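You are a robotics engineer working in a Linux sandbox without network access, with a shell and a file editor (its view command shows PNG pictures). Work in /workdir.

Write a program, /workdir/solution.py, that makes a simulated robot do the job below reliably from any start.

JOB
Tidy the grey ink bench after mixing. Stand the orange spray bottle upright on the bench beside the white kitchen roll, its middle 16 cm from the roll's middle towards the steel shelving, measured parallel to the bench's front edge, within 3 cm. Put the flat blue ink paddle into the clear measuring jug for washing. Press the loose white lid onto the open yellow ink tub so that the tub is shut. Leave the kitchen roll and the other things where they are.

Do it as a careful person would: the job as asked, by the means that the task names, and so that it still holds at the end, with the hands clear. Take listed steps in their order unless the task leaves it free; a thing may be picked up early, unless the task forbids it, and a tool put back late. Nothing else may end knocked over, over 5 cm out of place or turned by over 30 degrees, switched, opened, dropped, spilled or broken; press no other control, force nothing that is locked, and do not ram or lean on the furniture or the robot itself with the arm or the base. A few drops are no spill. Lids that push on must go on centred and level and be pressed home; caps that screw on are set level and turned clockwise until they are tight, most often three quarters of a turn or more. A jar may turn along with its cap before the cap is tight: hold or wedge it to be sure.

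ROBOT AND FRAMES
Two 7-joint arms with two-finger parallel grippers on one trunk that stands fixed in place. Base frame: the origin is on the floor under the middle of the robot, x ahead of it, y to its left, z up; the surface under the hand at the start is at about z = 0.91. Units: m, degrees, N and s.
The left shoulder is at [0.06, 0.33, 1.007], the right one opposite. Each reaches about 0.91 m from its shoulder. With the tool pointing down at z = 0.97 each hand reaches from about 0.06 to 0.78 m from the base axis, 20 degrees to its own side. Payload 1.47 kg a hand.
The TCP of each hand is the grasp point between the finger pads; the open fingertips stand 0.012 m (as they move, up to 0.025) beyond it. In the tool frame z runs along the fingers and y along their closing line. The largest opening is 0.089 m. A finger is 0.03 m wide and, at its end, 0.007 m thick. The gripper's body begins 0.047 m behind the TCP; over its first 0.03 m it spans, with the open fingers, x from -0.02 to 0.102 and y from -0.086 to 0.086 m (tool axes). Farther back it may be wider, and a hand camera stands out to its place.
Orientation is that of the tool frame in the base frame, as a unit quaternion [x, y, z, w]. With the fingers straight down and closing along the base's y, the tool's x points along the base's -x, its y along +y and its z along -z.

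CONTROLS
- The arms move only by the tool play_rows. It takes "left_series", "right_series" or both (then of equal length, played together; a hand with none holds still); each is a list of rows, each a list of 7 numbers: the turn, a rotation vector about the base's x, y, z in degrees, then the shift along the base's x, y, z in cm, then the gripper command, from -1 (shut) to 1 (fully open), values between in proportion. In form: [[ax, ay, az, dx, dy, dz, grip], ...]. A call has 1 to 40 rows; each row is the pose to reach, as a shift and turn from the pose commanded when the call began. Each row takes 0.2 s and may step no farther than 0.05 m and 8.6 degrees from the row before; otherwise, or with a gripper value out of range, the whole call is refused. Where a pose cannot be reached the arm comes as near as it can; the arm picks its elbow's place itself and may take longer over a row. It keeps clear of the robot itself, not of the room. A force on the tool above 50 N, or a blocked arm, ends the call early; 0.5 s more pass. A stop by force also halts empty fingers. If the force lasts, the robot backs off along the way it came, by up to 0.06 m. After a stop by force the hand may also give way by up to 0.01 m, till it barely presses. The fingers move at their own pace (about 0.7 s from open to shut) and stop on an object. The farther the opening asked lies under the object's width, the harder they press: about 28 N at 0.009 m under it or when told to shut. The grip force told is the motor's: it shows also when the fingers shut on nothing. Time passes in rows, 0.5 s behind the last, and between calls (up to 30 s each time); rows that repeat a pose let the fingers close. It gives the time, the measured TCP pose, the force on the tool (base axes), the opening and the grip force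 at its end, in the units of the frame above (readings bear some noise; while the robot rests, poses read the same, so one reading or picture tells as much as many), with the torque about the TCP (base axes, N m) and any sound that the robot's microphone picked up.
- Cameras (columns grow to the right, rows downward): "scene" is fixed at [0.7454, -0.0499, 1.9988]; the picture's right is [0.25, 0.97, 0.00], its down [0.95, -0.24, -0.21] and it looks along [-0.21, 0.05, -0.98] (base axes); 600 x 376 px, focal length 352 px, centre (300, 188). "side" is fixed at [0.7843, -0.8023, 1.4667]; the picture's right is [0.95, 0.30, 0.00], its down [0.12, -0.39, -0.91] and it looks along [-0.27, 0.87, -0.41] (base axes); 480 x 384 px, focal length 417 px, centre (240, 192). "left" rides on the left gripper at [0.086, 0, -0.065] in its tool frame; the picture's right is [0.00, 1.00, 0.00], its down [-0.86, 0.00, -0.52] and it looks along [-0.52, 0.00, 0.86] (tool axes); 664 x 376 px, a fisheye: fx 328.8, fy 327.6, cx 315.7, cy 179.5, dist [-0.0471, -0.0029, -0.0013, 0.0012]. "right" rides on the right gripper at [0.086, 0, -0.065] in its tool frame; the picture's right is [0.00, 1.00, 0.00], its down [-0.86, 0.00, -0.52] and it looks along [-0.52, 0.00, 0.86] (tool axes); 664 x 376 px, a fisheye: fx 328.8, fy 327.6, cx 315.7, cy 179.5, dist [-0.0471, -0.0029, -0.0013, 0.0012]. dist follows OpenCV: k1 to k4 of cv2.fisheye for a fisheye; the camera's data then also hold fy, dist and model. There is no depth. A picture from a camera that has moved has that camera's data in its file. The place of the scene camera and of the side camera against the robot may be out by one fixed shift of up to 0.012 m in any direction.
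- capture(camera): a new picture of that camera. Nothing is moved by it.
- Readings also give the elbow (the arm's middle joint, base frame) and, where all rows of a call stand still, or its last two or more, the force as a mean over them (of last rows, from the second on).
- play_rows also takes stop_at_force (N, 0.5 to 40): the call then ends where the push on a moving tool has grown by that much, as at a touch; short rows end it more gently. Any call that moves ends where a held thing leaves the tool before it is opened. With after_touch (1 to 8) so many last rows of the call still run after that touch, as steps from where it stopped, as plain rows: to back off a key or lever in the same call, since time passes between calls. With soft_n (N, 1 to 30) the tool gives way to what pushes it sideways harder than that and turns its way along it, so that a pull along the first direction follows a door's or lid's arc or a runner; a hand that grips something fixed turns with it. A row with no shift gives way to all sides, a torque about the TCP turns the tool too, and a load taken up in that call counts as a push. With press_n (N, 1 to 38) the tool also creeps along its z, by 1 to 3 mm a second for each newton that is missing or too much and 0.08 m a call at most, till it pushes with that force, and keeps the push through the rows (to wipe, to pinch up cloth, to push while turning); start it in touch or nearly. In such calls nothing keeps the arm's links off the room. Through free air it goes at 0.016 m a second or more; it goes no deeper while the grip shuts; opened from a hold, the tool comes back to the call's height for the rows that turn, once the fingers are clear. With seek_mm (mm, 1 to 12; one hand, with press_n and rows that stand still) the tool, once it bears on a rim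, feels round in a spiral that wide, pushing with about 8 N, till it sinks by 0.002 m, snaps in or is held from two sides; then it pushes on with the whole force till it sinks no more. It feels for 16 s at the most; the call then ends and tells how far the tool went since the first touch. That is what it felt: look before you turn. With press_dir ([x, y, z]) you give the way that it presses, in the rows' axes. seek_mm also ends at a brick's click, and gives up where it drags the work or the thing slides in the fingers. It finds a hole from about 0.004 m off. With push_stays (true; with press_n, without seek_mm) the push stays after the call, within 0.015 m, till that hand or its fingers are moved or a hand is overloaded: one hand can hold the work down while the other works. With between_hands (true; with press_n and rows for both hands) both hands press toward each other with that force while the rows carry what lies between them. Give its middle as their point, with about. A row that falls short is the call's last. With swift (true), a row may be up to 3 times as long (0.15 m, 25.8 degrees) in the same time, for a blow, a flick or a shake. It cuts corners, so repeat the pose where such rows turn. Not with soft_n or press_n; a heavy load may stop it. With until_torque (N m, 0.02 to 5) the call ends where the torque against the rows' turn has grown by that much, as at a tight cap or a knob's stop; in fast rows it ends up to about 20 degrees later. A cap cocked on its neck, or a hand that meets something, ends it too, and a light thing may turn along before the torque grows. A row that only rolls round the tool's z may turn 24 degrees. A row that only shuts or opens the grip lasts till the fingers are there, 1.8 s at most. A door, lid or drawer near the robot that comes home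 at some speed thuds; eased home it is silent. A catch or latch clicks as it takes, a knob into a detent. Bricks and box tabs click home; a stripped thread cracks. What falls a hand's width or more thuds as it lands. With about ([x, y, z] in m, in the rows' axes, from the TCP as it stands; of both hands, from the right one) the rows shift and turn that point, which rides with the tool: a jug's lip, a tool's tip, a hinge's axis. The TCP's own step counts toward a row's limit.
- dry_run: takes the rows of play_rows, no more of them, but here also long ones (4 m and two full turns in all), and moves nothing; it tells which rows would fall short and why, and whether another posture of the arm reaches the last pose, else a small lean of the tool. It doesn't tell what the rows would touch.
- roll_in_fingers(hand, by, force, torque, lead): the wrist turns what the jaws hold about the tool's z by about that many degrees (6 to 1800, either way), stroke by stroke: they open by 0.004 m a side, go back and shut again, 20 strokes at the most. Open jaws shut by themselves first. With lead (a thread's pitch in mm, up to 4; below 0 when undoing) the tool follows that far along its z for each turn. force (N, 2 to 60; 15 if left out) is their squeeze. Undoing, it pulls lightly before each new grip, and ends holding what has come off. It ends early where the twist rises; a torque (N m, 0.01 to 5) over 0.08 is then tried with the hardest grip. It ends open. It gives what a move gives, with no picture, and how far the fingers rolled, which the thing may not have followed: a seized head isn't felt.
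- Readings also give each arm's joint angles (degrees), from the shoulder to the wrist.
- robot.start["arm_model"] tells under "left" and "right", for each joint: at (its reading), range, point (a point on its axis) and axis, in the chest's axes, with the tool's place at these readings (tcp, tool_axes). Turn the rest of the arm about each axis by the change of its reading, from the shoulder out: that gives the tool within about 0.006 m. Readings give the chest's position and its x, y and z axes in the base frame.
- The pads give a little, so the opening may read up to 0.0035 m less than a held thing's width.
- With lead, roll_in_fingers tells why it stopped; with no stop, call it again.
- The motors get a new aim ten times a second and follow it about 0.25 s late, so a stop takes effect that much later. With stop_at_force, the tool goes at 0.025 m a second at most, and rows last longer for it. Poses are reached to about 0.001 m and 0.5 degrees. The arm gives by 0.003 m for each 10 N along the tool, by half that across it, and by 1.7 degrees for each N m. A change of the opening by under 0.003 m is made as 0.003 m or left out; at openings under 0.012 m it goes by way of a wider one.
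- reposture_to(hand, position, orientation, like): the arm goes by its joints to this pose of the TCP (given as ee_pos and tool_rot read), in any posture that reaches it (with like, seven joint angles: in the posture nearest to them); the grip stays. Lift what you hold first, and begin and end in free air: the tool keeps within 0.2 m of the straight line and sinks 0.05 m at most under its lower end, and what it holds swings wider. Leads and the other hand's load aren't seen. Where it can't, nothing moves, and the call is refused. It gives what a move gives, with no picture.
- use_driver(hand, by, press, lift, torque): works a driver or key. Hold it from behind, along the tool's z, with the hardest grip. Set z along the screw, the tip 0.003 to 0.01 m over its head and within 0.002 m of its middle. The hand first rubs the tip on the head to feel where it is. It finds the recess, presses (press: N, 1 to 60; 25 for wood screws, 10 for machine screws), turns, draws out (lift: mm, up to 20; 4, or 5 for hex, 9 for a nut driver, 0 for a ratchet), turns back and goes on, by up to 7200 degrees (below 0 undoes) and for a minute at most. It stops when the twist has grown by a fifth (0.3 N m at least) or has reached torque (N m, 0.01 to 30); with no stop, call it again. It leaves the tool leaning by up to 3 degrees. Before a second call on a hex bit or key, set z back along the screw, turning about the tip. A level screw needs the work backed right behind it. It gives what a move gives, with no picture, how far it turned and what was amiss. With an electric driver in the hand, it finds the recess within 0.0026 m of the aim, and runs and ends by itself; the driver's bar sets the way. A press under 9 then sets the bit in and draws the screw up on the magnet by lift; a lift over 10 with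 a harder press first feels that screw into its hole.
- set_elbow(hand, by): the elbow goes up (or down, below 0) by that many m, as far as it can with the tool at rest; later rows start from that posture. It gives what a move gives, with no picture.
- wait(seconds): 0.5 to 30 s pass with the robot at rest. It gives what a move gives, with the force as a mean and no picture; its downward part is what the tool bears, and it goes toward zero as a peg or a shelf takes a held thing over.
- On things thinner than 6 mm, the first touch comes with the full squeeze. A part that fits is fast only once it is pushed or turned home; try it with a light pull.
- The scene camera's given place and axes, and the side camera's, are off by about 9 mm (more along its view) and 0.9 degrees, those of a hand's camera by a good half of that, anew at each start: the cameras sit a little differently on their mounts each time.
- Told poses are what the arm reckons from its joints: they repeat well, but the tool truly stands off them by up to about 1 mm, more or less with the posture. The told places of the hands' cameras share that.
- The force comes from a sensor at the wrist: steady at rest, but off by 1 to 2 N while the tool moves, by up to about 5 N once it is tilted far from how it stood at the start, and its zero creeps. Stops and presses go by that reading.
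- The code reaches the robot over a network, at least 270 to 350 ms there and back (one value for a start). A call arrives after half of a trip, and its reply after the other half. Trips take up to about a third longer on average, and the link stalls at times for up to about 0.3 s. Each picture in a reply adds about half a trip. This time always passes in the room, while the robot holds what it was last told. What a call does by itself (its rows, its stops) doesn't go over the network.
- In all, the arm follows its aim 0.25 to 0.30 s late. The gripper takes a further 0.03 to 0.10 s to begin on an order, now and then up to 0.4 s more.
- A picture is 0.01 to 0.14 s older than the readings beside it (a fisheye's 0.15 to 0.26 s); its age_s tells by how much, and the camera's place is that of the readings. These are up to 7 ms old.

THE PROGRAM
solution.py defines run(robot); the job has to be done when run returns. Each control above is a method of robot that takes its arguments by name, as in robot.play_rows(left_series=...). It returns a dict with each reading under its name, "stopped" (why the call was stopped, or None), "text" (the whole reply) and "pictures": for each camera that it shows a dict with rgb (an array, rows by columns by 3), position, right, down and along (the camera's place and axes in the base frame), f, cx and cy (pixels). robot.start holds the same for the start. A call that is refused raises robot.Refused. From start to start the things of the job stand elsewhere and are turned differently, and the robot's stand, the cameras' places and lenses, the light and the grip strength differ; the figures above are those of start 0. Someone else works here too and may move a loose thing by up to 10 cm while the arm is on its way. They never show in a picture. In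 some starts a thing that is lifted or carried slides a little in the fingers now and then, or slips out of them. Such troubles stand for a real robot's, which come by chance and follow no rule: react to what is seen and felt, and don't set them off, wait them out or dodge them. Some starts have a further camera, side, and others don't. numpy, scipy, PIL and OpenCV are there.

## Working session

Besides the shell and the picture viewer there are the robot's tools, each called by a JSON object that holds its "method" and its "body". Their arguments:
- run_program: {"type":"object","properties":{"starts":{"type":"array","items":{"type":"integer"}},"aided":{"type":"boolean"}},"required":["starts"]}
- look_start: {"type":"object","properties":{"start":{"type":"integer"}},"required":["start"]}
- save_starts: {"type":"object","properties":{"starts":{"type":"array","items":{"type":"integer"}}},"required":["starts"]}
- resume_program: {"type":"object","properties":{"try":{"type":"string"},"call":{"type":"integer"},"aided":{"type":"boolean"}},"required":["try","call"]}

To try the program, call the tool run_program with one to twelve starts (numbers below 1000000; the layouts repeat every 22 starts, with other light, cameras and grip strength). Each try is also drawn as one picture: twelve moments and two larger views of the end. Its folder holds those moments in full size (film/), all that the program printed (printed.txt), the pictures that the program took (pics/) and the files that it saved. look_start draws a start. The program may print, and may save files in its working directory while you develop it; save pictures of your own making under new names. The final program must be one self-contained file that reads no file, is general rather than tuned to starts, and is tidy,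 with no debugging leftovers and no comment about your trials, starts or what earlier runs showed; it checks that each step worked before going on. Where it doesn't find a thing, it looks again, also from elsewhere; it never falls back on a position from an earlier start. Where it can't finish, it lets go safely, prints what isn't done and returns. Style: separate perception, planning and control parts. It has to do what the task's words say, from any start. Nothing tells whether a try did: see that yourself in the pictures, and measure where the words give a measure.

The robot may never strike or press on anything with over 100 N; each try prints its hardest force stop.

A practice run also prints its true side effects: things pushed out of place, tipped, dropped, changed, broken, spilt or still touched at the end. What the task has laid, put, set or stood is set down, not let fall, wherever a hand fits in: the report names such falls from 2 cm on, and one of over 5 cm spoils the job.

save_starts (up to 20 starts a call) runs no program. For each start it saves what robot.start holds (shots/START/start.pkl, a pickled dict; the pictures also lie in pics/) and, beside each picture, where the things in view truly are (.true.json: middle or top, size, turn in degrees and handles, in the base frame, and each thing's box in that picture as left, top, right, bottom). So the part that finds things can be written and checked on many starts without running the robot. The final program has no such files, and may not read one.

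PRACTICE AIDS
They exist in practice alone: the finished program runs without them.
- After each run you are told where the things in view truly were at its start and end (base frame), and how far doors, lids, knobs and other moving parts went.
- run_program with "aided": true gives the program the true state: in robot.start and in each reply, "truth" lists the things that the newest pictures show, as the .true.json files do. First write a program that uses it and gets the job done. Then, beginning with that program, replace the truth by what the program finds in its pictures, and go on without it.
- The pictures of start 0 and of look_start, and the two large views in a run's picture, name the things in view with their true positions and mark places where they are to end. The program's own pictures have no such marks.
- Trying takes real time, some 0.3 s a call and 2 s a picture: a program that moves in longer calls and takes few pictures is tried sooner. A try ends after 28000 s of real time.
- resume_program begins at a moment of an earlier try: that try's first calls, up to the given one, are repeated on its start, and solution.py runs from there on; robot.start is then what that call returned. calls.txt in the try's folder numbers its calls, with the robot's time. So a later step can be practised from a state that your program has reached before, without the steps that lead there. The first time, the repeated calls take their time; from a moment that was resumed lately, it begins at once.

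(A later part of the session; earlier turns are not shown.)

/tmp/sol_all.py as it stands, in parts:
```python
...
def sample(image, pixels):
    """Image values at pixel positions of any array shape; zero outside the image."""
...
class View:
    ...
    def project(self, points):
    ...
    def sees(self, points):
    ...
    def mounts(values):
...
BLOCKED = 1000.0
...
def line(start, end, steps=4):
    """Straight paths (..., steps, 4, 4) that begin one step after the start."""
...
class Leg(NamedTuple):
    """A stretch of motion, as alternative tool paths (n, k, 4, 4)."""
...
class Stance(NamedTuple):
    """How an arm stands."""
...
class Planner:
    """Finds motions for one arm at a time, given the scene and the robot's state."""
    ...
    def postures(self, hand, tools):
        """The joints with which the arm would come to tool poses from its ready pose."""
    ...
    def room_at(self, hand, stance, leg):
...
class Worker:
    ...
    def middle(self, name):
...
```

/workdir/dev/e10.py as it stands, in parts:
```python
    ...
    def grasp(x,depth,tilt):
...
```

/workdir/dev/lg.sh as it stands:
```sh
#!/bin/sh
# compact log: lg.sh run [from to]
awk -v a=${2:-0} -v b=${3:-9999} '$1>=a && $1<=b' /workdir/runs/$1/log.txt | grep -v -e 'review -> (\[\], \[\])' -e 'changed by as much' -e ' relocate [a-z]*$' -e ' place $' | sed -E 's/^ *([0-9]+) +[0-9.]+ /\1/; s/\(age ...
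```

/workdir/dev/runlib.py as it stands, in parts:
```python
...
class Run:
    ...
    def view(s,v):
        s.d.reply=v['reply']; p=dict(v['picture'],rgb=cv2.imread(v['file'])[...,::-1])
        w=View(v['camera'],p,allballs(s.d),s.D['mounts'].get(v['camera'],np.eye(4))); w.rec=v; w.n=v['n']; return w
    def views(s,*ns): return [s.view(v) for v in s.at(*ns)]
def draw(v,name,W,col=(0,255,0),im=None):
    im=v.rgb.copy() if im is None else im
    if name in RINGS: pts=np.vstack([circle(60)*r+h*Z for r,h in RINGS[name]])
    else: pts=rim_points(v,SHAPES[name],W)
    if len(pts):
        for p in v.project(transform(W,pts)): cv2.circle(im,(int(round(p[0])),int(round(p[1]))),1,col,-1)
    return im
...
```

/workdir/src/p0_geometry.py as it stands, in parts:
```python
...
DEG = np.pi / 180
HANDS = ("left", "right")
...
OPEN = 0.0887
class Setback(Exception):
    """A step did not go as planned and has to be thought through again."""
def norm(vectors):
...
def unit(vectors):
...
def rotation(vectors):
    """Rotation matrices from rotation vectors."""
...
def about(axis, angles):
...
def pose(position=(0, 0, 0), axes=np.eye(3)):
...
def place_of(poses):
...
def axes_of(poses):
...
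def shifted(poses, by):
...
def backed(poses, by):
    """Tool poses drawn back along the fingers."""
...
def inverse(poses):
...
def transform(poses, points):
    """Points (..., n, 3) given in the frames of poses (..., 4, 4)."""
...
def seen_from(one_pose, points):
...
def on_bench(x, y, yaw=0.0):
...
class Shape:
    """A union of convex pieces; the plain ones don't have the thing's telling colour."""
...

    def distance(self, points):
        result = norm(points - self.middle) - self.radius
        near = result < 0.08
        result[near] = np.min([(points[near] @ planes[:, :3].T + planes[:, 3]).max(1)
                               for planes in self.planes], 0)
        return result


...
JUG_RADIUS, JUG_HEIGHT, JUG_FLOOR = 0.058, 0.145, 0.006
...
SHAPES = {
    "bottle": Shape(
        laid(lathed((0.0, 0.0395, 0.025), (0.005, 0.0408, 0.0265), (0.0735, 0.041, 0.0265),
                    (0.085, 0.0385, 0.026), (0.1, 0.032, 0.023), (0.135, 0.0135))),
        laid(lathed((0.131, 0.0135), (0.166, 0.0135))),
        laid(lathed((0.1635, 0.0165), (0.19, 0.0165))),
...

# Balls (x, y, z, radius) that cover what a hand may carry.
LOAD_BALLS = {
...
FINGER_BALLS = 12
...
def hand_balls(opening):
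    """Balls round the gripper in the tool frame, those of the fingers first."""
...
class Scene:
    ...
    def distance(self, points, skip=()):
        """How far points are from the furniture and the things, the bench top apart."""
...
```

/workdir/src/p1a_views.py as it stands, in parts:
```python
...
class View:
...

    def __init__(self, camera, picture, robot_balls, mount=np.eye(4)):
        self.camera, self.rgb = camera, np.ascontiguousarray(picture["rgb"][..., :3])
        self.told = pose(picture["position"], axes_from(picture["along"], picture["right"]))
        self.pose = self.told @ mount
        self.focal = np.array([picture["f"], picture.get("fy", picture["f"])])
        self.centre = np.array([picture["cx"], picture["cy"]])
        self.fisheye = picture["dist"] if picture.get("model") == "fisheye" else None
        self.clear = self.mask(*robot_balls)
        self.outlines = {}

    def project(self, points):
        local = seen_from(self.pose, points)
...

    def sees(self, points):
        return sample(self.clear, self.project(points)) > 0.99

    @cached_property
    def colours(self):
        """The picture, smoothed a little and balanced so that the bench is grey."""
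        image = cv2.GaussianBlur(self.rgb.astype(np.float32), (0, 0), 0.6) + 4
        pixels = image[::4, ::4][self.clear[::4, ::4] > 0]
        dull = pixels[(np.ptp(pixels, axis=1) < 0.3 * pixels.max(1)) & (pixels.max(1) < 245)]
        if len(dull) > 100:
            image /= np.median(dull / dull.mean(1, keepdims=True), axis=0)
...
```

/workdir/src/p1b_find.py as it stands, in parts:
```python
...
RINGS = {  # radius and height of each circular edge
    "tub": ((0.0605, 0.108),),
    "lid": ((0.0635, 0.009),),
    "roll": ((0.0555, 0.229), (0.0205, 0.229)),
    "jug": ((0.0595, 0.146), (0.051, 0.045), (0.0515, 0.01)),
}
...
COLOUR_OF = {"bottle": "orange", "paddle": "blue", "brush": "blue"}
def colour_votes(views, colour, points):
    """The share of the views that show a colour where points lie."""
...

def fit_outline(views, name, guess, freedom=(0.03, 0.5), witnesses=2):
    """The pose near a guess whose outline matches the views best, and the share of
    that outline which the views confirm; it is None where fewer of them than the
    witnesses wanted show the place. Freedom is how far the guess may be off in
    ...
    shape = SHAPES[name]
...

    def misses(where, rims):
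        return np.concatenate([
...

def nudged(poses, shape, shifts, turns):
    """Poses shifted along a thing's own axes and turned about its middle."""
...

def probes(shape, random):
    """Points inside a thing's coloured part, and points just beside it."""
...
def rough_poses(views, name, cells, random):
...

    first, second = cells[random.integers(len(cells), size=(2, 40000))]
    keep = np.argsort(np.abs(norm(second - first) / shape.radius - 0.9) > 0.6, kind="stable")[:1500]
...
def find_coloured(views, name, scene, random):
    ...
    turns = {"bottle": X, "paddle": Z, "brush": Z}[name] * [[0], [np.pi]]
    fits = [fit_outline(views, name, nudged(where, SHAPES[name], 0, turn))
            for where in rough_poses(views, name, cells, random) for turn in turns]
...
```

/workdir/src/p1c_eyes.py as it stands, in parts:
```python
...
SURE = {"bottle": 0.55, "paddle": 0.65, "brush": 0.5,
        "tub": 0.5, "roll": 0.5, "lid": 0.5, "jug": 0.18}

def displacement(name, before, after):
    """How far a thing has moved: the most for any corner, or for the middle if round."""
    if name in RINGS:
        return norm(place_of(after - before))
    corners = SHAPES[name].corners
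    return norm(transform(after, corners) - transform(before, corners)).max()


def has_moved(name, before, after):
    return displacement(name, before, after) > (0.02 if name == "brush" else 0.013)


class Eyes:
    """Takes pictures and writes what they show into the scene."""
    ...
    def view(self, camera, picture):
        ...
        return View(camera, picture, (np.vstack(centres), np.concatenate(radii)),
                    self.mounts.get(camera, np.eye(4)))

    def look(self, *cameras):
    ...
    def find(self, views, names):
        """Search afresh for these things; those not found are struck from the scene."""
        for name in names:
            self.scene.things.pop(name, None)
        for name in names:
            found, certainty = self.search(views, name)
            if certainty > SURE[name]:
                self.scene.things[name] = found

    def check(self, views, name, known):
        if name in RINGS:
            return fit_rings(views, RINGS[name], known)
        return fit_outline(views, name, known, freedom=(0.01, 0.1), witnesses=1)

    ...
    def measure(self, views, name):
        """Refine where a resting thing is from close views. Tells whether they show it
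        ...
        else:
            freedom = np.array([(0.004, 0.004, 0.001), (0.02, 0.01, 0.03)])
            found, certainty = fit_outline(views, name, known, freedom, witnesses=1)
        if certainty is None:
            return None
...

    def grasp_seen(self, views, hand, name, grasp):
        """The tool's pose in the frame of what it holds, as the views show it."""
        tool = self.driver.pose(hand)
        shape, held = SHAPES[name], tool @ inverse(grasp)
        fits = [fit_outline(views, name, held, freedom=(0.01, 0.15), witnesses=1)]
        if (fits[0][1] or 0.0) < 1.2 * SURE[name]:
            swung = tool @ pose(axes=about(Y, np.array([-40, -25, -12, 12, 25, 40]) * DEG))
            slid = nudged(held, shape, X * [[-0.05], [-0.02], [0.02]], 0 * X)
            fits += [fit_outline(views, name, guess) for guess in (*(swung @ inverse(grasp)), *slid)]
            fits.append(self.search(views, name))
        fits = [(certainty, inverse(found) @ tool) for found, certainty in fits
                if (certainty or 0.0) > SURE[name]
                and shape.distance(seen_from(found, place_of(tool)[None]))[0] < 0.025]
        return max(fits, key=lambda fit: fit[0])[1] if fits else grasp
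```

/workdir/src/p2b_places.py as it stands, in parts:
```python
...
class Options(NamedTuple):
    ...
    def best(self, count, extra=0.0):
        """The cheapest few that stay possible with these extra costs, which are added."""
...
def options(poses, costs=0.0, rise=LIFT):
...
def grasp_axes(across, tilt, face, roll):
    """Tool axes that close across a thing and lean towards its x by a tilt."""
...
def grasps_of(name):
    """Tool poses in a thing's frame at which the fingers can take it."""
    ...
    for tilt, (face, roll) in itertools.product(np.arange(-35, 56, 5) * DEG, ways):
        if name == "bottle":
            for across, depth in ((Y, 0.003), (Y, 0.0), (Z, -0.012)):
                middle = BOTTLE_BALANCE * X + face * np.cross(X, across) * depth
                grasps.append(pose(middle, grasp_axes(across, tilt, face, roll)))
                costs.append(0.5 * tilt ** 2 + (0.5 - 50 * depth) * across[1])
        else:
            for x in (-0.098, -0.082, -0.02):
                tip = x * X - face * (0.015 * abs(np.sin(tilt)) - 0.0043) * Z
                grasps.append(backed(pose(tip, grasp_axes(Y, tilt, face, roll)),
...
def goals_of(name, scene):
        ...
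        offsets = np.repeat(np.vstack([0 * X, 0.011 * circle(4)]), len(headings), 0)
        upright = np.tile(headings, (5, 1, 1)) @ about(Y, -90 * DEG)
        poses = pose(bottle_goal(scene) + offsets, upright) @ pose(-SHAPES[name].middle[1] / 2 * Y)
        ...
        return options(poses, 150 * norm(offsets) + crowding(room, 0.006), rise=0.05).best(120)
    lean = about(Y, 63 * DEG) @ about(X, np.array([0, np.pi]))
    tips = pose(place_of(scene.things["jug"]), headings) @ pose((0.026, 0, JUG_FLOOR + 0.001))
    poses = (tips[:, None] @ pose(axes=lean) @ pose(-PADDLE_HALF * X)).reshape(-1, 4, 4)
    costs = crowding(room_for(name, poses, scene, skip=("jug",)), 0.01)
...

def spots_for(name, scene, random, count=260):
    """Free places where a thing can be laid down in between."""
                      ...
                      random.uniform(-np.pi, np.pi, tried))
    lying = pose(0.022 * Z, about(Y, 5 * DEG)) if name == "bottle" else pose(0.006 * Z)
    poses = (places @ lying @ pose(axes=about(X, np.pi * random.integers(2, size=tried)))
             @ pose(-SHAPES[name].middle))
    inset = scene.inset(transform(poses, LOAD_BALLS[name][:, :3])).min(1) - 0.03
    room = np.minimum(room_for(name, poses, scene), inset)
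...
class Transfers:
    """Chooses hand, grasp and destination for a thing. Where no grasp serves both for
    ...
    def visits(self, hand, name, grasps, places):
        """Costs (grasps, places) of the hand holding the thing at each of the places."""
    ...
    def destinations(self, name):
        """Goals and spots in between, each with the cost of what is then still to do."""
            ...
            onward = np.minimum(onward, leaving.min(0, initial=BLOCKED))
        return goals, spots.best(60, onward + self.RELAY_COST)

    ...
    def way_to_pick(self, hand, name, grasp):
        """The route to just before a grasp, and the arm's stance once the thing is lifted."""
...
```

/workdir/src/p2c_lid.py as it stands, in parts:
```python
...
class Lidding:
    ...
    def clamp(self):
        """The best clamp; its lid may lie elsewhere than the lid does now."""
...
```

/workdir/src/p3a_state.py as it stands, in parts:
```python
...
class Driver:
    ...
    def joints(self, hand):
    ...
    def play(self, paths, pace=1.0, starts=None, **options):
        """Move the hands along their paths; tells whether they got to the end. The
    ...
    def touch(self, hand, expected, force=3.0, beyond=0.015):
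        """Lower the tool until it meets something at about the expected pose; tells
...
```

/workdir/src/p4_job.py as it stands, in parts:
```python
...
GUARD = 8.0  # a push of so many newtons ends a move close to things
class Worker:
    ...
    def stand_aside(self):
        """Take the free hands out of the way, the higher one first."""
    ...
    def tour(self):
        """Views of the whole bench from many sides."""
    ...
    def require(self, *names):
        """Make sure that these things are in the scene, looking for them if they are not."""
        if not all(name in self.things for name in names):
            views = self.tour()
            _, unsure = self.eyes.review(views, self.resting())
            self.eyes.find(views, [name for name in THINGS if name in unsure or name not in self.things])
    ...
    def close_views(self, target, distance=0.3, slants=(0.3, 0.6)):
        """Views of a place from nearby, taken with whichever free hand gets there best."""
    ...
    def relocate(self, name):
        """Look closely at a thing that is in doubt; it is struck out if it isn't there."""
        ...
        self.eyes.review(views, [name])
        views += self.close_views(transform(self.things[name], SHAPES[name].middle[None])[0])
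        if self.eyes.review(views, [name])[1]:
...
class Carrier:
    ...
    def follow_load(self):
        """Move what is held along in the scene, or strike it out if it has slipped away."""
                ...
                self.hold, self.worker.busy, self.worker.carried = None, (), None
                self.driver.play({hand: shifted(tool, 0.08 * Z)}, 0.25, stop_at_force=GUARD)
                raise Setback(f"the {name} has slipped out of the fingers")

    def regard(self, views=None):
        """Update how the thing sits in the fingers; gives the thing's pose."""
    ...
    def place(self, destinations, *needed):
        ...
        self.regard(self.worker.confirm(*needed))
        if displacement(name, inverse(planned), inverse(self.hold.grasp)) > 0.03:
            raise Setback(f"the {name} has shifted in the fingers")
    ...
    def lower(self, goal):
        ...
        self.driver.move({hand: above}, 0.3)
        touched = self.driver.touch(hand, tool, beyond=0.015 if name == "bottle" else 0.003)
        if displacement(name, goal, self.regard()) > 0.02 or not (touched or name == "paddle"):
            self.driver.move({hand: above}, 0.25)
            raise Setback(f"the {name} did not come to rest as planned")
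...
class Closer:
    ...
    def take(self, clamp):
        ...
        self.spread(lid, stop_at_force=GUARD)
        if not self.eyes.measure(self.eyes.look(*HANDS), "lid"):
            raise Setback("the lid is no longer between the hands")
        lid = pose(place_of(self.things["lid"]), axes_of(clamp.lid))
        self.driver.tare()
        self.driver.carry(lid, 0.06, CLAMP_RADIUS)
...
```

```bash
cd /workdir/dev; cat data.py; python runlib.py 3 014_start2:122,123,124 014_start1:184,185,186; dev=1; cd ..; dev/lg.sh 014_start3 0 130 | grep -v ' m ' | head -50
```

```text
import sys,pickle,glob,time,os
import numpy as np
np.set_printoptions(precision=4,suppress=True,linewidth=190)
def load_src(parts=None):
    g={}
    fs=sorted(glob.glob('/workdir/src/p*.py'))
    src=''.join(open(f).read() for f in fs)
    open('/tmp/sol_all.py','w').write(src)
    sys.path.insert(0,'/tmp'); import sol_all; return sol_all
S=load_src()
globals().update({k:v for k,v in vars(S).items() if not k.startswith('__')})
class R: pass
NAMES={'small spray bottle':'bottle','blue ink paddle':'paddle','measuring jug':'jug','yellow ink tub':'tub','yellow ink tub lid':'lid','kitchen roll':'roll','scrubbing brush':'brush','ink bench worktop':'bench'}
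def truths(T):
    T=T.values() if isinstance(T,dict) else T
    o={NAMES[t['name']]:t for t in T if t['name'] in NAMES}
    if 'jug' in o:
        j=o['jug']; a=j['yaw']*DEG; j['axis']=np.array(j['centre'])-0.015*np.array([np.cos(a),np.sin(a),0])
    return o
def allballs(d):
    b=[d.balls(h) for h in HANDS]; return np.vstack([x[0] for x in b]),np.r_[b[0][1],b[1][1]]
def survey(folder,cal=True):
    D=pickle.load(open(folder+'/survey.pkl','rb')); r=R(); r.start=D['start']; d=Driver(r)
    mf=folder+'/mounts.pkl'; M=pickle.load(open(mf,'rb')) if cal and os.path.exists(mf) else {}
    V=[]
    for c,p in r.start['pictures'].items(): V.append(View(c,p,allballs(d),M.get(c,np.eye(4)))); V[-1].tag='start'
    for t,c,p,st in D['log']:
        d.reply=st; V.append(View(c,p,allballs(d),M.get(c,np.eye(4)))); V[-1].tag=t
    return V,truths(D['truth'])
FOLD=sorted(glob.glob('/workdir/runs/011_*'))+[f'/workdir/runs/010_start{i}' for i in (0,1,3,4,9)]
def sheet(ims,cols,name='/workdir/dev/a.png',size=None):
    if size: ims=[cv2.resize(i,size,interpolation=cv2.INTER_AREA) for i in ims]
    ims=[np.dstack([i]*3) if i.ndim==2 else i for i in ims]
    h=max(i.shape[0] for i in ims); w=max(i.shape[1] for i in ims)
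    W=np.zeros((h*(-(-len(ims)//cols)),w*cols,3),np.uint8)
    for k,i in enumerate(ims): W[h*(k//cols):h*(k//cols)+i.shape[0],w*(k%cols):w*(k%cols)+i.shape[1]]=np.clip(i,0,255)
    cv2.imwrite(name,W[...,::-1])
0 tour 
20 find bottle err[2.7,3.0,0.2] paddle err[0.8,0.8,-1.1] brush err[-1.5,0.7,0.0] tub err[1.9,1.2,-0.5] roll err[0.0,0.0,0.0] lid err[0.7,0.7,-0.2] jug err[0.7,2.1,0.0] 
20 pick bottle
20  plan left c21.5 (.085 .000 .000) tilt25.0 cam+1 
25  review ([],[lid]) {bot: 0.95,pad: 0.94,bru: 0.78,tub: 0.8,rol: 0.67,lid: 0.37,jug: 0.39} 
30  grip left .0793 
34  seen bottle (.085 -.001 -.001) tilt25.2 cam+1 was (.085 -.000 -.001) tilt24.6 cam+1 cert 0.99 err[0.4,1.7,-0.3] w.0793 tt 95 
39  seen bottle (.084 .001 -.002) tilt26.2 cam+1 was (.085 -.001 -.001) tilt25.2 cam+1 cert 0.98 err[1.7,1.3,-0.6] w.0788 tt 96 
39  lower (.479 .421 .942) yaw-41 el-5
42   touch True dz -0.2 F[ 0.6  0.4 -3.1] [-6,-6,-1,135,22,35,-66] 
45   seen bottle (.084 .000 -.002) tilt26.5 cam+1 was (.084 .001 -.002) tilt26.2 cam+1 cert 0.95 err[1.4,1.5,-0.6] w.0788 tt 94 
55 pick bottle
55  plan left c3.9 (.085 .000 .000) tilt-35.0 cam-1 
66  grip left .0793 
70  seen bottle (.085 .002 .000) tilt-33.0 cam-1 was (.084 -.000 -.001) tilt-31.4 cam-1 cert 0.99 err[4.3,1.6,-1.8] w.0793 tt 95 
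76  review ([],[roll,lid]) {pad: 0.94,bru: 0.83,tub: 0.8,rol: 0.31,lid: 0.36,jug: 0.39} 
78  seen bottle (.083 -.000 .003) tilt-35.5 cam-1 was (.085 .002 .000) tilt-33.0 cam-1 cert 0.89 err[-1.3,-1.4,3.8] w.0793 tt 2 
78  lower (.622 .367 .910) yaw-105 el90
81   touch True dz 4.5 F[ 0.3  0.4 -3.7] [11,14,4,108,-61,70,-64] 
84   seen bottle (.083 -.000 .002) tilt-36.2 cam-1 was (.083 -.000 .003) tilt-35.5 cam-1 cert 0.84 err[-1.7,-0.7,3.9] w.0793 tt 1 
94 pick paddle
94  plan right c3.4 (-.091 .000 .025) tilt20.0 cam+1 
103  pick SETBACK the paddle is no longer before the fingers
106  review ([paddle],[]) {pad: 0.67} 
110  review ([paddle],[]) {pad: 0.43} 
111 pick paddle
111  plan right c5.5 (-.119 .000 .023) tilt55.0 cam+1 
121  grip right .0225 
125  seen paddle (-.119 .003 .023) tilt54.8 cam+1 was (-.120 -.001 .024) tilt55.1 cam+1 cert 0.99 err[-0.6,0.3,-1.6] w.0225 tt 0 
```

View /workdir/dev/a.png

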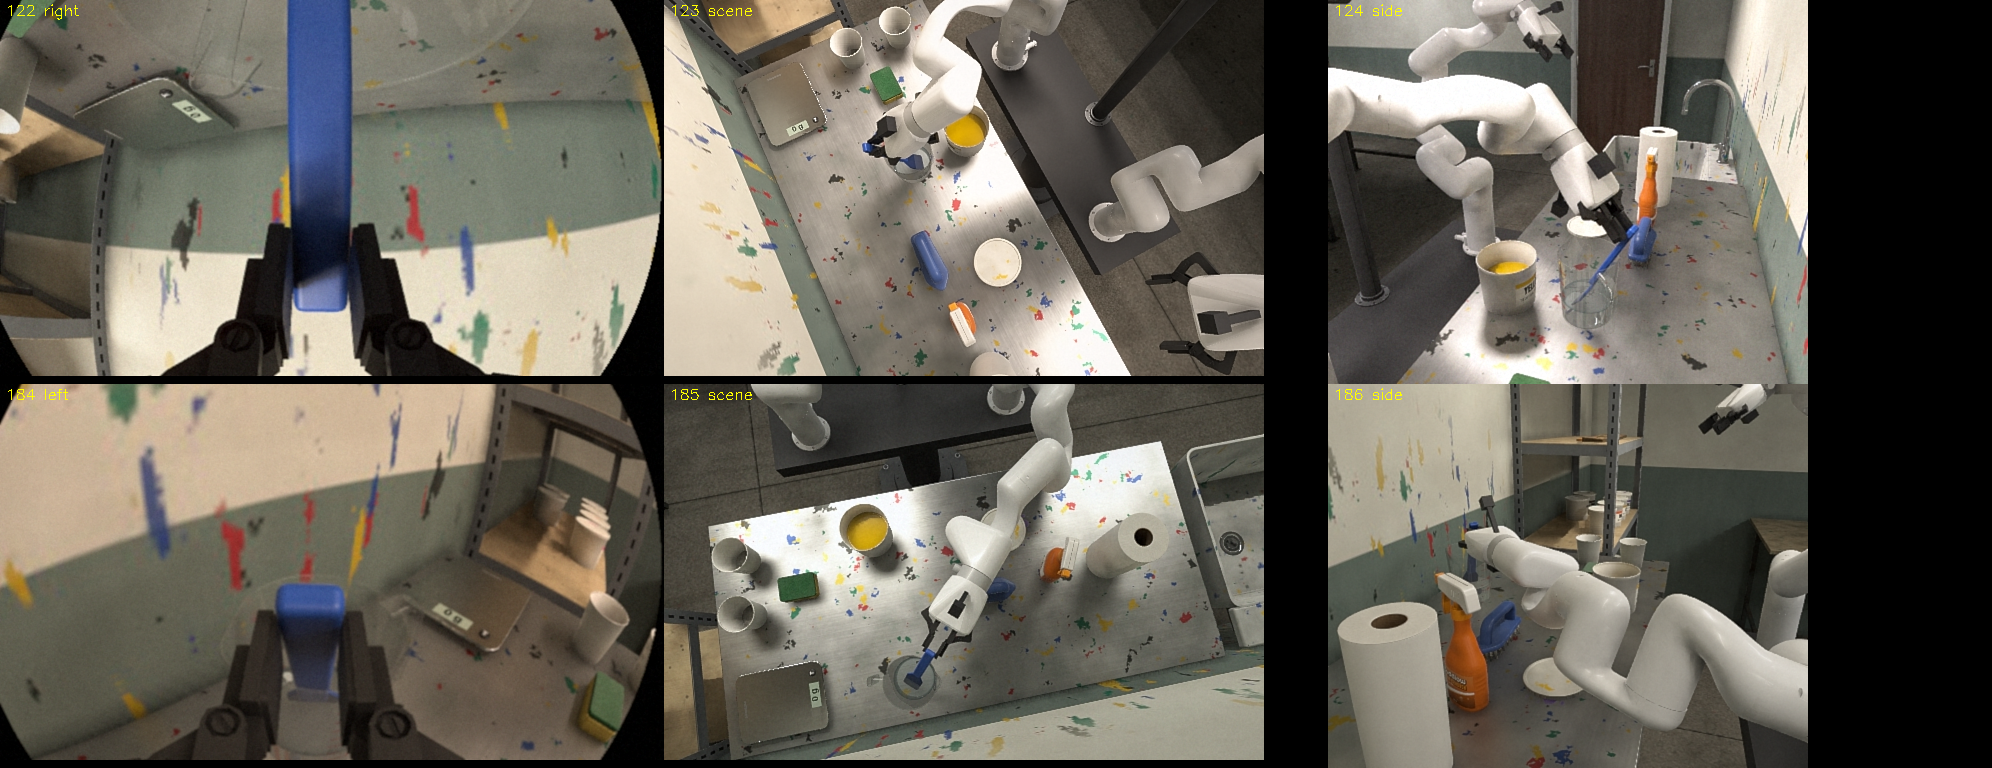

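```bash
cd /workdir; cat > dev/ed.py <<'EOF'
import glob
def sub(old, new, count=1):
    hits=[p for p in sorted(glob.glob('/workdir/src/p*.py')) if old in open(p).read()]
    assert len(hits)==1, (hits, old)
    s=open(hits[0]).read()
    assert count!=1 or s.count(old)==1, ('many', old)
    open(hits[0],'w').write(s.replace(old,new))
def span(first, upto, new):
    hits=[p for p in sorted(glob.glob('/workdir/src/p*.py')) if first in open(p).read()]
    assert len(hits)==1, (hits, first)
    s=open(hits[0]).read(); assert s.count(first)==1
    i=s.index(first); j=len(s) if upto is None else s.index(upto,i+1)
    open(hits[0],'w').write(s[:i]+new+s[j:])
EOF
cd dev; python - <<'EOF'
from ed import *
sub('''robot_balls, mount=np.eye(4)):
''','''robot_balls, mount=np.eye(4), jug=None):
''')
sub('''        self.outlines = {}

''','''        self.jug, self.outlines = jug, {}

''')
sub('''    def sees(self, points):
        return sample(self.clear, self.project(points)) > 0.99
''','''    def sees(self, points):
        """Which points show in their true colour: the jug's wall washes it out."""
        seen = sample(self.clear, self.project(points)) > 0.99
        if self.jug is not None:
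            low, eye = seen_from(self.jug, points), seen_from(self.jug, place_of(self.pose))
            share = np.clip((JUG_HEIGHT - low[:, 2:]) / (eye[2] - low[:, 2:]), 0, 1)
            radii = norm(np.linspace(low, low + share * (eye - low), 16)[..., :2])
            seen &= (radii.min(0) > JUG_RADIUS) | (radii.max(0) < JUG_RADIUS - 0.002)
        return seen
''')
sub('''self.mounts.get(camera, np.eye(4)))
''','''self.mounts.get(camera, np.eye(4)), self.scene.things.get("jug"))
''')
span('def probes(shape','    first, second = cells','''def filling(views, name, random):
    """A function that tells how well a thing at some poses fills patches of its colour."""
    shape, colour = SHAPES[name], COLOUR_OF[name]
    points = random.uniform(shape.corners.min(0) - 0.02, shape.corners.max(0) + 0.02, (6000, 3))
    depth = Shape(*shape.pieces[:shape.coloured]).distance(points)
    near = (np.abs(depth - 0.014) < 0.006) & (np.abs(points[:, 2] - shape.middle[2]) < 0.008)
    inside, beside = points[depth < 0][:40], points[near][:40]
    return lambda poses: (colour_votes(views, colour, transform(poses, inside)).mean(-1)
                          - 0.7 * colour_votes(views, colour, transform(poses, beside)).mean(-1))


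def rough_poses(views, name, cells, random):
    """A few distinct poses at which a thing fills cells of its colour, the best first."""
    shape, merit = SHAPES[name], filling(views, name, random)
''')
span('    def grasp_seen(self',None,'''    def grasp_seen(self, views, hand, name, grasp):
        """The tool's pose in the frame of what it holds, as the views show it. Between
        the pads a thing can only slide along them and swing about the closing line."""
        tool, pinched = self.driver.pose(hand), np.abs(grasp[:3, 1]) > 0.7
        freedom = np.where(pinched, 0.002, 0.008), np.where(pinched, 0.15, 0.05)

        def fit(guess):
            found, certainty = fit_outline(views, name, guess, freedom, witnesses=1)
            return certainty or 0.0, inverse(found) @ tool

        certainty, seen = fit(tool @ inverse(grasp))
        if certainty < 1.2 * SURE[name]:
            slips = pose(self.random.normal(0, 0.02, (1500, 3)) * (1, 0, 1),
                         about(Y, self.random.normal(0, 25 * DEG, 1500)))
            guesses = tool @ slips @ inverse(grasp)
            guesses = guesses[np.argsort(-filling(views, name, self.random)(guesses))[:6]]
            better, other = max(map(fit, guesses), key=lambda result: result[0])
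            if better > certainty + 0.1:
                certainty, seen = better, other
        return seen if certainty > SURE[name] else grasp
''')
span('def displacement(','class Eyes','''def displacement(name, before, after):
    """How far a thing has moved: its middle if it is round, else the root mean square."""
    if name in RINGS:
        return norm(place_of(after - before))
    corners = SHAPES[name].corners
    return np.sqrt(np.mean(norm(transform(after, corners) - transform(before, corners)) ** 2))


def has_moved(name, before, after):
    return displacement(name, before, after) > (0.015 if name == "brush" else 0.011)


''')
sub('''        touched = self.driver.touch(hand, tool, beyond=0.015 if name == "bottle" else 0.003)
        if displacement(name, goal, self.regard()) > 0.02 or not (touched or name == "paddle"):
''','''        if name == "bottle":
            rests = self.driver.touch(hand, tool) and displacement(name, goal, self.regard()) < 0.012
        else:
            self.driver.touch(hand, tool, beyond=0.004)
            self.follow_load()
            rests = displacement(name, goal, self.things[name]) < 0.015
        if not rests:
''')
sub('inverse(self.hold.grasp)) > 0.03','inverse(self.hold.grasp)) > 0.02')
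sub('''                self.driver.play({hand: shifted(tool, 0.08 * Z)}, 0.25, stop_at_force=GUARD)
''','''                inward = unit(self.driver.arms[hand].shoulder - place_of(tool))
                self.driver.play({hand: shifted(tool, 0.07 * Z + 0.02 * inward)}, 0.25,
                                 stop_at_force=GUARD)
''')
sub('''        if not self.eyes.measure(self.eyes.look(*HANDS), "lid"):
            raise Setback("the lid is no longer between the hands")
        lid = pose(place_of(self.things["lid"]), axes_of(clamp.lid))
''','''        if not self.eyes.measure(self.eyes.look(*HANDS), "lid"):
            raise Setback("the lid is no longer between the hands")
''')
sub('''        if not all(name in self.things for name in names):
            views = self.tour()
''','''        for name in names:
            if name not in self.things:
                self.stand_aside()
                self.eyes.find(self.eyes.look(), [name])
                if name in self.things:
                    self.relocate(name)
        if not all(name in self.things for name in names):
            views = self.tour()
''')
s=open('runlib.py').read()
s=s.replace("np.eye(4))); w.rec","np.eye(4)),v['things'].get('jug')); w.rec")
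s=s.replace("def draw(v","""    def load(s,n):
        v=[v for v in s.V if v['n']<=n][-1]; s.d.reply=v['reply']; s.sc.things=dict(v['things'])
        s.pl=Planner(s.d,s.sc); s.eyes=Eyes(s.d,s.sc); s.eyes.mounts=s.D['mounts']; return v
def draw(v""")
open('runlib.py','w').write(s)
EOF
cat > far.py <<'EOF'
from runlib import *
r=Run('014_start0'); r.load(22); T=Transfers(r.pl); name='bottle'
print(r.sc.things[name], r.sc.front,r.sc.wall)
for hand in HANDS:
  for face,roll in itertools.product((-1,1),(-1,1)):
    for x in (.06,.07,.078,.085):
      out=[]
      for tilt in np.arange(10,56,5):
        g=pose(x*X,grasp_axes(Y,tilt*DEG,face,roll)); tool=r.sc.things[name]@g
        if tool[2,2]>0.3: break
        body=hand_balls(OPEN)[FINGER_BALLS:]
        room=(SHAPES[name].distance(transform(g,body[:,:3]))-body[:,3]).min()
        wr=norm(place_of(backed(tool,.247))-r.d.arms[hand].shoulder)
        c=T.visits(hand,name,options(g),options(r.sc.things[name]))[0,0]
        j=r.pl.postures(hand,tool[None])
        gap=r.pl.room_at(hand,Stance(tool,j[0],OPEN),Leg(None,OPEN,(name,),low=True))
        out.append('%d:%.0f/%.2f/%.0f/%s'%(tilt,room*1e3,wr,gap*1e3,'X' if c>=BLOCKED else '%.0f'%c))
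      if out and x in(.07,.085): print(hand,face,roll,x,' '.join(out))
EOF
python far.py
```

```text
[[ 0.9635  0.2541 -0.0839  0.7181]
 [ 0.2545 -0.9671 -0.0068 -0.0218]
 [-0.0829 -0.0148 -0.9964  0.9415]
 [ 0.      0.      0.      1.    ]] 0.3300000000000001 0.9450000000000007
left 1 -1 0.07 10:18/0.80/-3/X 15:11/0.79/-18/X 20:13/0.77/-28/X 25:10/0.75/-20/X 30:7/0.74/-20/X 35:4/0.72/-17/X 40:-0/0.71/-19/X 45:-4/0.70/-19/X 50:-8/0.68/-19/X 55:-13/0.67/-20/X
left 1 -1 0.085 10:14/0.81/-4/X 15:6/0.80/-10/X 20:0/0.78/-19/X 25:4/0.76/-20/X 30:6/0.75/-18/X 35:4/0.73/-17/X 40:-0/0.72/-6/X 45:-4/0.70/-5/X 50:-8/0.69/-11/X 55:-13/0.68/-21/X
left 1 1 0.07 10:18/0.80/26/X 15:16/0.79/21/X 20:13/0.77/19/X 25:10/0.75/16/X 30:7/0.74/6/X 35:4/0.72/26/X 40:-0/0.71/22/X 45:-4/0.70/14/1 50:-8/0.68/10/6 55:-13/0.67/-1/X
left 1 1 0.085 10:18/0.81/29/X 15:16/0.80/26/X 20:13/0.78/23/X 25:10/0.76/25/X 30:7/0.75/-5/X 35:4/0.73/3/X 40:-0/0.72/16/X 45:-4/0.70/27/1 50:-8/0.69/20/2 55:-13/0.68/10/X
right 1 -1 0.07 10:18/0.79/-14/X 15:11/0.77/-20/X 20:13/0.75/-17/X 25:10/0.73/-18/X 30:7/0.71/-6/X 35:4/0.69/-16/X 40:-0/0.67/-19/X 45:-4/0.65/-19/X 50:-8/0.63/-19/X 55:-13/0.61/-12/X
right 1 -1 0.085 10:14/0.81/5/X 15:6/0.78/-41/X 20:0/0.76/-16/X 25:4/0.74/-46/X 30:6/0.72/-2/X 35:4/0.70/-3/X 40:-0/0.68/-5/X 45:-4/0.66/-5/X 50:-8/0.65/-11/X 55:-13/0.63/-21/X
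right 1 1 0.07 10:18/0.79/-14/X 15:16/0.77/29/X 20:13/0.75/30/X 25:10/0.73/-20/X 30:7/0.71/37/X 35:4/0.69/30/0 40:-0/0.67/23/0 45:-4/0.65/14/1 50:-8/0.63/10/6 55:-13/0.61/-1/X
right 1 1 0.085 10:18/0.81/30/X 15:16/0.78/-21/X 20:13/0.76/32/X 25:10/0.74/-13/X 30:7/0.72/1/X 35:4/0.70/30/0 40:-0/0.68/30/0 45:-4/0.66/27/1 50:-8/0.65/20/1 55:-13/0.63/10/X
```

```bash
cd /workdir/dev; cat > far.py <<'EOF'
from runlib import *
r=Run('014_start0'); name='bottle'
for n in (22,27,34,41):
  r.load(n); T=Transfers(r.pl)
  print(n,r.sc.things[name][:3].ravel(), [np.round(r.d.joints(h)/DEG) for h in HANDS], place_of(r.d.pose('right')))
  G=grasps_of(name); D=T.destinations(name)
  for hand in HANDS:
    v=T.visits(hand,name,G,options(r.sc.things[name]))[:,0]
    for g,c in zip(G.poses[v<BLOCKED],v[v<BLOCKED]):
        on=[(T.visits(hand,name,options(g),d)[0]<BLOCKED).sum() for d in D]
        try: w=T.way_to_pick(hand,name,g)[0].cost
        except Setback: w=None
        print('  ',hand,place_of(g),np.arcsin(g[0,2])/DEG,c,on,w)
EOF
python far.py
```

```text
22 [ 0.9635  0.2541 -0.0839  0.7181  0.2545 -0.9671 -0.0068 -0.0218 -0.0829 -0.0148 -0.9964  0.9415] [array([  0., -52., -22., 105.,  12.,  84., -37.]), array([ 22., -60., -24., 106.,  -5.,  83., -22.])] [ 0.2998 -0.4494  1.3594]
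   right [0.085 0.    0.   ] 34.999999999959876 0.3262597543287753 [np.int64(0), np.int64(1)] 0.9771540983889458
27 [ 0.9609  0.2738 -0.042   0.7191  0.2524 -0.9278 -0.2746 -0.021  -0.1142  0.2532 -0.9606  0.9456] [array([ 36.,  35.,  -3.,  58., -26.,  57.,  21.]), array([ 22., -60., -24., 105.,  -5.,  83., -22.])] [ 0.2999 -0.4495  1.3599]
34 [ 0.9618  0.2665 -0.0621  0.7171  0.2485 -0.9456 -0.2101 -0.021  -0.1147  0.1867 -0.9757  0.9464] [array([ 50.,  32., -43.,  66.,  31.,  54., -12.]), array([ 23., -60., -24., 105.,  -6.,  83., -22.])] [ 0.2995 -0.4496  1.36  ]
41 [ 0.9623  0.2654 -0.059   0.7169  0.2479 -0.9457 -0.2104 -0.0209 -0.1116  0.1878 -0.9758  0.9458] [array([ 23., -60., -24., 105.,  -6.,  83., -21.]), array([12., 25., 11., 81., -3., 35., 33.])] [ 0.7439 -0.0564  1.089 ]
```

```bash
cd /workdir/dev; python - <<'EOF'
from ed import *
sub('''# Balls (x, y, z, radius) that cover''','''# The poses in which things come to rest, on a bench whose top is at zero.
FACES = pose(axes=about(X, np.array([0, np.pi])))
LYING = {"bottle": pose(0.032 * Z, about(Y, 5 * DEG)) @ FACES, "paddle": pose(0.0055 * Z) @ FACES}
RESTS = {"bottle": (*LYING["bottle"], pose(axes=about(Y, -90 * DEG))),
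         "paddle": LYING["paddle"], "brush": (pose(),)}

# Balls (x, y, z, radius) that cover''')
sub('''    def distance(self, points):
        result = norm(points - self.middle)''','''    def middle_at(self, poses):
        return transform(poses, self.middle[None])[..., 0, :]

    def distance(self, points):
        result = norm(points - self.middle)''')
span('def fit_outline(','    def misses(where','''def fit_outline(views, name, guess, freedom=(0.03, 0.5), frame=None, witnesses=1):
    """The pose near a guess whose outline matches the views best, and the share of
    that outline which the views confirm; it is None where fewer of them than the
    witnesses wanted show the place. Freedom is how far the guess may be off in place
    and in angle, for all axes or for each axis of a frame."""
    shape = SHAPES[name]
    frame = pose(shape.middle_at(guess)) if frame is None else frame
    spread = np.concatenate([np.broadcast_to(part, 3) for part in freedom])
    local = inverse(frame) @ guess

    def varied(values):
        return frame @ pose(values[:3], rotation(values[3:])) @ local

''')
sub('''def nudged(poses, shape''','''def settled(name, where):
    """The pose at rest on the bench that is close to a given one, if there is any."""
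    shape = SHAPES[name]
    for rest in RESTS[name]:
        turn = axes_of(where) @ axes_of(rest).T
        result = on_bench(0, 0, np.arctan2(turn[1, 0] - turn[0, 1], turn[0, 0] + turn[1, 1])) @ rest
        offset = shape.middle_at(where) - shape.middle_at(result)
        if name == "brush" or (turn[2, 2] > np.cos(25 * DEG) and abs(offset[2]) < 0.01):
            return shifted(result, offset * (1, 1, 0))
    return None


def fit_resting(views, name, guess, shift, turn):
    """Like fit_outline; a thing that seems to lie flat on the bench is kept so."""
    flat = settled(name, guess)
    if flat is None:
        return fit_outline(views, name, guess, (shift, turn))
    return fit_outline(views, name, flat, ((shift, shift, 0), (0, 0, turn)))


def nudged(poses, shape''')
span('    fits = [fit_outline(views, name, nudged(where',None,'''    guesses = [nudged(where, SHAPES[name], 0, turn)
               for where in rough_poses(views, name, cells, random) for turn in turns]
    fits = [fit_outline(views, name, guess, witnesses=2) for guess in guesses]
    fits = sorted((fit for fit in fits if fit[1]), key=lambda fit: -fit[1])[:3]
    fits = [fit_resting(views, name, where, 0.03, 0.5) for where, _ in fits]
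    return max([(pose(), 0.0), *fits], key=lambda fit: fit[1] or 0.0)
''')
sub('fit_outline(views, name, known, freedom=(0.01, 0.1), witnesses=1)','fit_resting(views, name, known, 0.01, 0.1)')
sub('''            freedom = np.array([(0.004, 0.004, 0.001), (0.02, 0.01, 0.03)])
            found, certainty = fit_outline(views, name, known, freedom, witnesses=1)
''','''            found, certainty = fit_resting(views, name, known, 0.004, 0.03)
''')
sub('''        tool, pinched = self.driver.pose(hand), np.abs(grasp[:3, 1]) > 0.7
        freedom = np.where(pinched, 0.002, 0.008), np.where(pinched, 0.15, 0.05)
''','''        tool, freedom = self.driver.pose(hand), ((0.008, 0.002, 0.008), (0.03, 0.15, 0.03))
''')
sub('guess, freedom, witnesses=1)','guess, freedom, tool)')
sub('self.close_views(transform(self.things[name], SHAPES[name].middle[None])[0])','self.close_views(SHAPES[name].middle_at(self.things[name]))')
sub('''    lying = pose(0.022 * Z, about(Y, 5 * DEG)) if name == "bottle" else pose(0.006 * Z)
    poses = (places @ lying @ pose(axes=about(X, np.pi * random.integers(2, size=tried)))
             @ pose(-SHAPES[name].middle))
''','''    poses = places @ pose(-SHAPES[name].middle[0] * X) @ LYING[name][random.integers(2, size=tried)]
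''')
sub('random, count=260','random, count=420')
sub('spots.best(60, onward','spots.best(150, onward')
sub('''((Y, 0.003), (Y, 0.0), (Z, -0.012))''','''((Y, 0.003), (Y, 0.0), (Y, -0.005), (Z, -0.012))''')
sub('''(0.5 - 50 * depth) * across[1])''','''across[1] * (0.5 - 50 * depth + 3 * (depth < 0)))''')
sub('''about(Y, 63 * DEG) @ about(X, np.array([0, np.pi]))''','''pose(axes=about(Y, 63 * DEG)) @ FACES''')
sub('tips[:, None] @ pose(axes=lean) @','tips[:, None] @ lean @')
sub('''np.tile(headings, (5, 1, 1)) @ about(Y, -90 * DEG)''','''np.tile(headings, (5, 1, 1)) @ axes_of(RESTS[name][-1])''')
EOF
cat det.py; python det.py 2>&1 | tail -20
```

```text
from data import *
rng=np.random.default_rng(0)
for f in FOLD:
    V,T=survey(f); t=time.time(); sc=Scene()
    V=[v for v in V if v.camera in HANDS or v.tag=='home']
    if len(sys.argv)>1: V=[v for v in V if v.tag in sys.argv[1].split(',') and v.camera!='side']
    sc.front,sc.wall,sc.end=find_bench(V); b=T['bench']['top']
    o=f[-8:]+' B %.0f %.0f %.0f'%((sc.front-b[0])*1e3,(sc.wall-b[0])*1e3,(sc.end-b[1])*1e3)
    for n in('bottle','paddle','brush'):
        W,q=find_coloured(V,n,sc,rng); sc.things[n]=W; c=transform(W,SHAPES[n].middle[None])[0]
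        o+=f' |{n[:3]} {q:.2f} '+(' '.join('%.0f'%x for x in (c-T[n]['centre'])*1e3) if n in T else '--')
    t1=time.time()-t
    for n in('tub','roll','lid','jug'):
        W,q=find_round(V,n,sc); sc.things[n]=W
        o+=f' |{n[:3]} {q:.2f} '+(' '.join('%.1f'%x for x in (place_of(W)-T[n].get('axis',T[n]['centre']))[:2]*1e3) if n in T else '--')
    o+=' yaw %.0f'%((np.arctan2(W[1,0],W[0,0])/DEG-T['jug']['yaw']+180)%360-180)
    print(o,'t %.1f %.1f'%(t1,time.time()-t))
    if len(sys.argv)==1: pickle.dump(sc.__dict__,open(f+'/scene.pkl','wb'))
Traceback (most recent call last):
  File "/workdir/dev/det.py", line 14, in <module>
    W,q=find_round(V,n,sc); sc.things[n]=W
        ~~~~~~~~~~^^^^^^^^
TypeError: find_round() missing 1 required positional argument: 'area'
```

```bash
cd /workdir/dev; sed -i 's/find_round(V,n,sc)/find_round(V,n,sc,SEARCH_AREA)/' det.py; python det.py 2>&1 | cut -c1-190; cat plan.py plan2.py
```

```text
start110 B -311 307 -647 |bot 0.85 2 2 0 |pad 0.90 0 0 -1 |bru 0.73 -2 1 0 |tub 0.87 0.0 1.2 |rol 0.87 0.4 0.9 |lid 0.85 -0.3 0.5 |jug 0.33 0.7 0.8 yaw -0 t 6.6 8.8
start111 B -310 308 -647 |bot 0.83 2 1 0 |pad 0.97 0 -1 -1 |bru 0.77 -3 -0 0 |tub 0.87 0.0 -0.8 |rol 0.89 -0.5 -0.8 |lid 0.90 -0.6 -1.3 |jug 0.25 0.1 -1.1 yaw -1 t 6.4 8.5
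start112 B -309 306 -649 |bot 0.88 2 1 0 |pad 0.97 0 -1 -1 |bru 0.70 -2 -0 0 |tub 0.87 1.9 -0.6 |rol 0.88 -0.2 -0.8 |lid 0.89 -0.6 -0.7 |jug 0.38 0.1 -0.3 yaw -1 t 7.2 9.4
start113 B -311 307 -650 |bot 0.84 3 1 0 |pad 0.95 0 -1 -1 |bru 0.70 -3 -1 0 |tub 0.86 1.5 -0.1 |rol 0.85 1.0 0.0 |lid 0.84 -0.3 -0.6 |jug 0.41 -0.5 -0.9 yaw 0 t 7.4 9.5
start114 B -310 305 -647 |bot 0.82 1 -0 1 |pad 0.95 -0 -1 -1 |bru 0.66 -3 0 0 |tub 0.89 0.2 -1.0 |rol 0.88 -0.8 -1.3 |lid 0.85 -0.2 -0.5 |jug 0.30 -1.4 -1.6 yaw 0 t 6.4 8.5
start115 B -309 309 -646 |bot 0.89 2 2 0 |pad 0.96 1 -0 -1 |bru 0.70 -2 1 0 |tub 0.89 1.5 0.5 |rol 0.88 -0.8 -0.1 |lid 0.87 0.0 0.0 |jug 0.40 0.5 1.2 yaw -0 t 7.0 9.1
start116 B -309 306 -647 |bot 0.86 1 1 0 |pad 0.95 0 -1 -1 |bru 0.65 -3 -0 0 |tub 0.88 0.5 -0.6 |rol 0.84 -0.8 -1.6 |lid 0.84 -0.5 -1.1 |jug 0.40 0.2 -0.1 yaw 0 t 6.9 8.9
start117 B -309 306 -648 |bot 0.86 1 1 0 |pad 0.94 -0 -0 -1 |bru 0.64 -3 0 0 |tub 0.88 0.0 0.2 |rol 0.88 -0.6 -0.8 |lid 0.89 -0.8 0.2 |jug 0.24 -0.9 1.1 yaw 0 t 6.1 8.1
start118 B -309 306 -647 |bot 0.84 2 2 0 |pad 0.94 -0 -0 -1 |bru 0.70 -2 0 0 |tub 0.84 0.7 -0.3 |rol 0.86 -0.6 0.3 |lid 0.85 0.2 -0.1 |jug 0.28 0.6 -0.0 yaw -0 t 6.8 9.0
start119 B -310 308 -647 |bot 0.83 1 2 0 |pad 0.97 -1 -1 -1 |bru 0.77 -3 2 0 |tub 0.87 0.2 0.5 |rol 0.89 -0.6 -0.1 |lid 0.92 -1.4 0.2 |jug 0.41 -0.1 0.7 yaw 0 t 7.2 9.4
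start120 B -308 307 -650 |bot 0.80 3 1 0 |pad 0.97 1 -1 -1 |bru 0.70 -1 -1 0 |tub 0.83 1.9 -1.1 |rol 0.88 0.9 -0.6 |lid 0.81 1.2 -0.3 |jug 0.33 2.2 0.3 yaw 0 t 7.0 9.1
0_start0 B -311 307 -650 |bot 0.88 2 2 0 |pad 0.95 0 -0 -1 |bru 0.67 -2 1 0 |tub 0.87 1.2 -0.3 |rol 0.88 -0.3 0.0 |lid 0.89 -0.5 0.9 |jug 0.40 1.0 -0.2 yaw 1 t 5.3 7.1
0_start1 B -310 308 -644 |bot 0.81 1 3 0 |pad 0.95 1 -1 -1 |bru 0.73 -3 -0 0 |tub 0.83 2.5 1.5 |rol 0.85 -1.5 -1.1 |lid 0.89 0.0 -1.1 |jug 0.24 0.8 2.3 yaw 0 t 5.6 7.3
0_start3 B -308 307 -644 |bot 0.87 2 2 0 |pad 0.94 1 1 -1 |bru 0.70 -2 -0 0 |tub 0.83 1.7 0.9 |rol 0.88 0.9 0.0 |lid 0.73 0.2 0.4 |jug 0.39 -0.0 2.0 yaw 0 t 5.2 6.9
0_start4 B -310 305 -647 |bot 0.78 0 -0 1 |pad 0.94 -1 -1 -1 |bru 0.66 -4 1 0 |tub 0.87 0.4 -0.3 |rol 0.89 -0.8 -2.0 |lid 0.91 -1.5 -1.3 |jug 0.28 -1.6 -0.6 yaw 0 t 5.1 6.8
0_start9 B -310 305 -647 |bot 0.87 1 2 0 |pad 0.97 -1 -1 -1 |bru 0.74 -4 -0 0 |tub 0.85 0.3 0.5 |rol 0.90 -0.3 -0.8 |lid 0.91 -0.8 -1.0 |jug 0.40 -0.7 0.5 yaw -2 t 5.6 7.3
from data import *
def setup(f):
    D=pickle.load(open(f+'/survey.pkl','rb')); r=R(); r.start=D['start']; d=Driver(r); sc=Scene(); sc.__dict__=pickle.load(open(f+'/scene.pkl','rb'))
    d.reply=dict(D['log'][0][3]); pl=Planner(d,sc)
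    for h in HANDS: fake(d,h,line(d.pose(h),aside_pose(h),8))
    return d,sc,pl
def fake(d,h,path):
    q=d.arms[h].follow(d.joints(h),path[None])[0][0,-1]
    d.reply[h+'_joint angles']=q/DEG; d.reply[h+'_ee_pos']=place_of(path[-1]); d.reply[h+'_tool_rot']=Rotation.from_matrix(axes_of(path[-1])).as_quat()
def gdesc(g): return 'x%.3f z%.3f tilt%.0f cam%+d'%(g[0,3],g[2,3],np.arcsin(g[0,2])/DEG,np.sign(g[0,0]))
def pdesc(p): return '(%.2f %.2f %.2f) yaw%.0f el%.0f'%(*place_of(p),np.arctan2(p[1,0],p[0,0])/DEG,np.arcsin(np.clip(p[2,0],-1,1))/DEG)
if __name__=='__main__':
  for f in [FOLD[int(a)] for a in sys.argv[1:]] or FOLD[:11]:
    d,sc,pl=setup(f); tr=Transfers(pl)
    for name in('bottle','paddle'):
        for k in range(3):
            t=time.time()
            try:
                P=tr.plan(name); h,g=P.hand,P.grasp
                fake(d,h,P.path); T=sc.things[name]@g; leg=Leg(None,APPROACH_OPENING[name],(name,),low=True)
                fake(d,h,line(d.pose(h),T)); room=pl.room_at(h,pl.stance(h),leg); fake(d,h,line(T,shifted(T,LIFT*Z)))
                w,Q=tr.way_to_place(h,name,g,P.destinations); fake(d,h,w.path); fake(d,h,line(d.pose(h),Q@g)); room2=pl.room_at(h,pl.stance(h),leg); q=d.joints(h)
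                fake(d,h,line(d.pose(h),backed(Q@g,BACK_OFF))); sc.things[name]=Q
                fake(d,h,pl.route(h,aside_pose(h),homing=1).path)
            except Setback as e: print(f[-3:],name,e); break
            print(f[-3:],name,h,'c%.1f w%.1f'%(P.cost,w.cost),gdesc(g),'room %.0f'%(room*1e3),'->',pdesc(Q),'room %.0f'%(room2*1e3),np.round(q/DEG).astype(int),np.round(d.joints(h)/DEG).astype(int),'t%.1f'%(time.time()-t))
            if abs(Q[2,0])>0.5: break
    pickle.dump(sc.__dict__,open(f+'/scene2.pkl','wb'))
from plan import *
for f in FOLD[:11]:
    d,sc,pl=setup(f); sc.__dict__=pickle.load(open(f+'/scene2.pkl','rb')); L=Lidding(pl); t=time.time()
    try:
        c=L.clamp(); sl=place_of(c.lid-sc.things['lid'])
        print(f[-3:],pdesc(c.lid),pdesc(c.tub),'slide',sl[:2],'cost %.1f'%L.costs(Clamp(c.lid[None],c.tub[None]))[0],end=' ')
        if norm(sl)>0.001:
            p=place_of(sc.things['lid'])+LID_HEIGHT*Z; h,tools=L.best_finger(p,p+sl); print(h,end=' '); sc.things['lid']=c.lid
        for h in HANDS: fake(d,h,L.way_to_clamp(h,c))
        print('real %.1f'%L.costs(Clamp(c.lid[None],c.tub[None]),{h:d.joints(h) for h in HANDS})[0],[np.round(d.joints(h)/DEG).astype(int).tolist() for h in HANDS],'t%.1f'%(time.time()-t))
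    except Setback as e: print(f[-3:],e)
```

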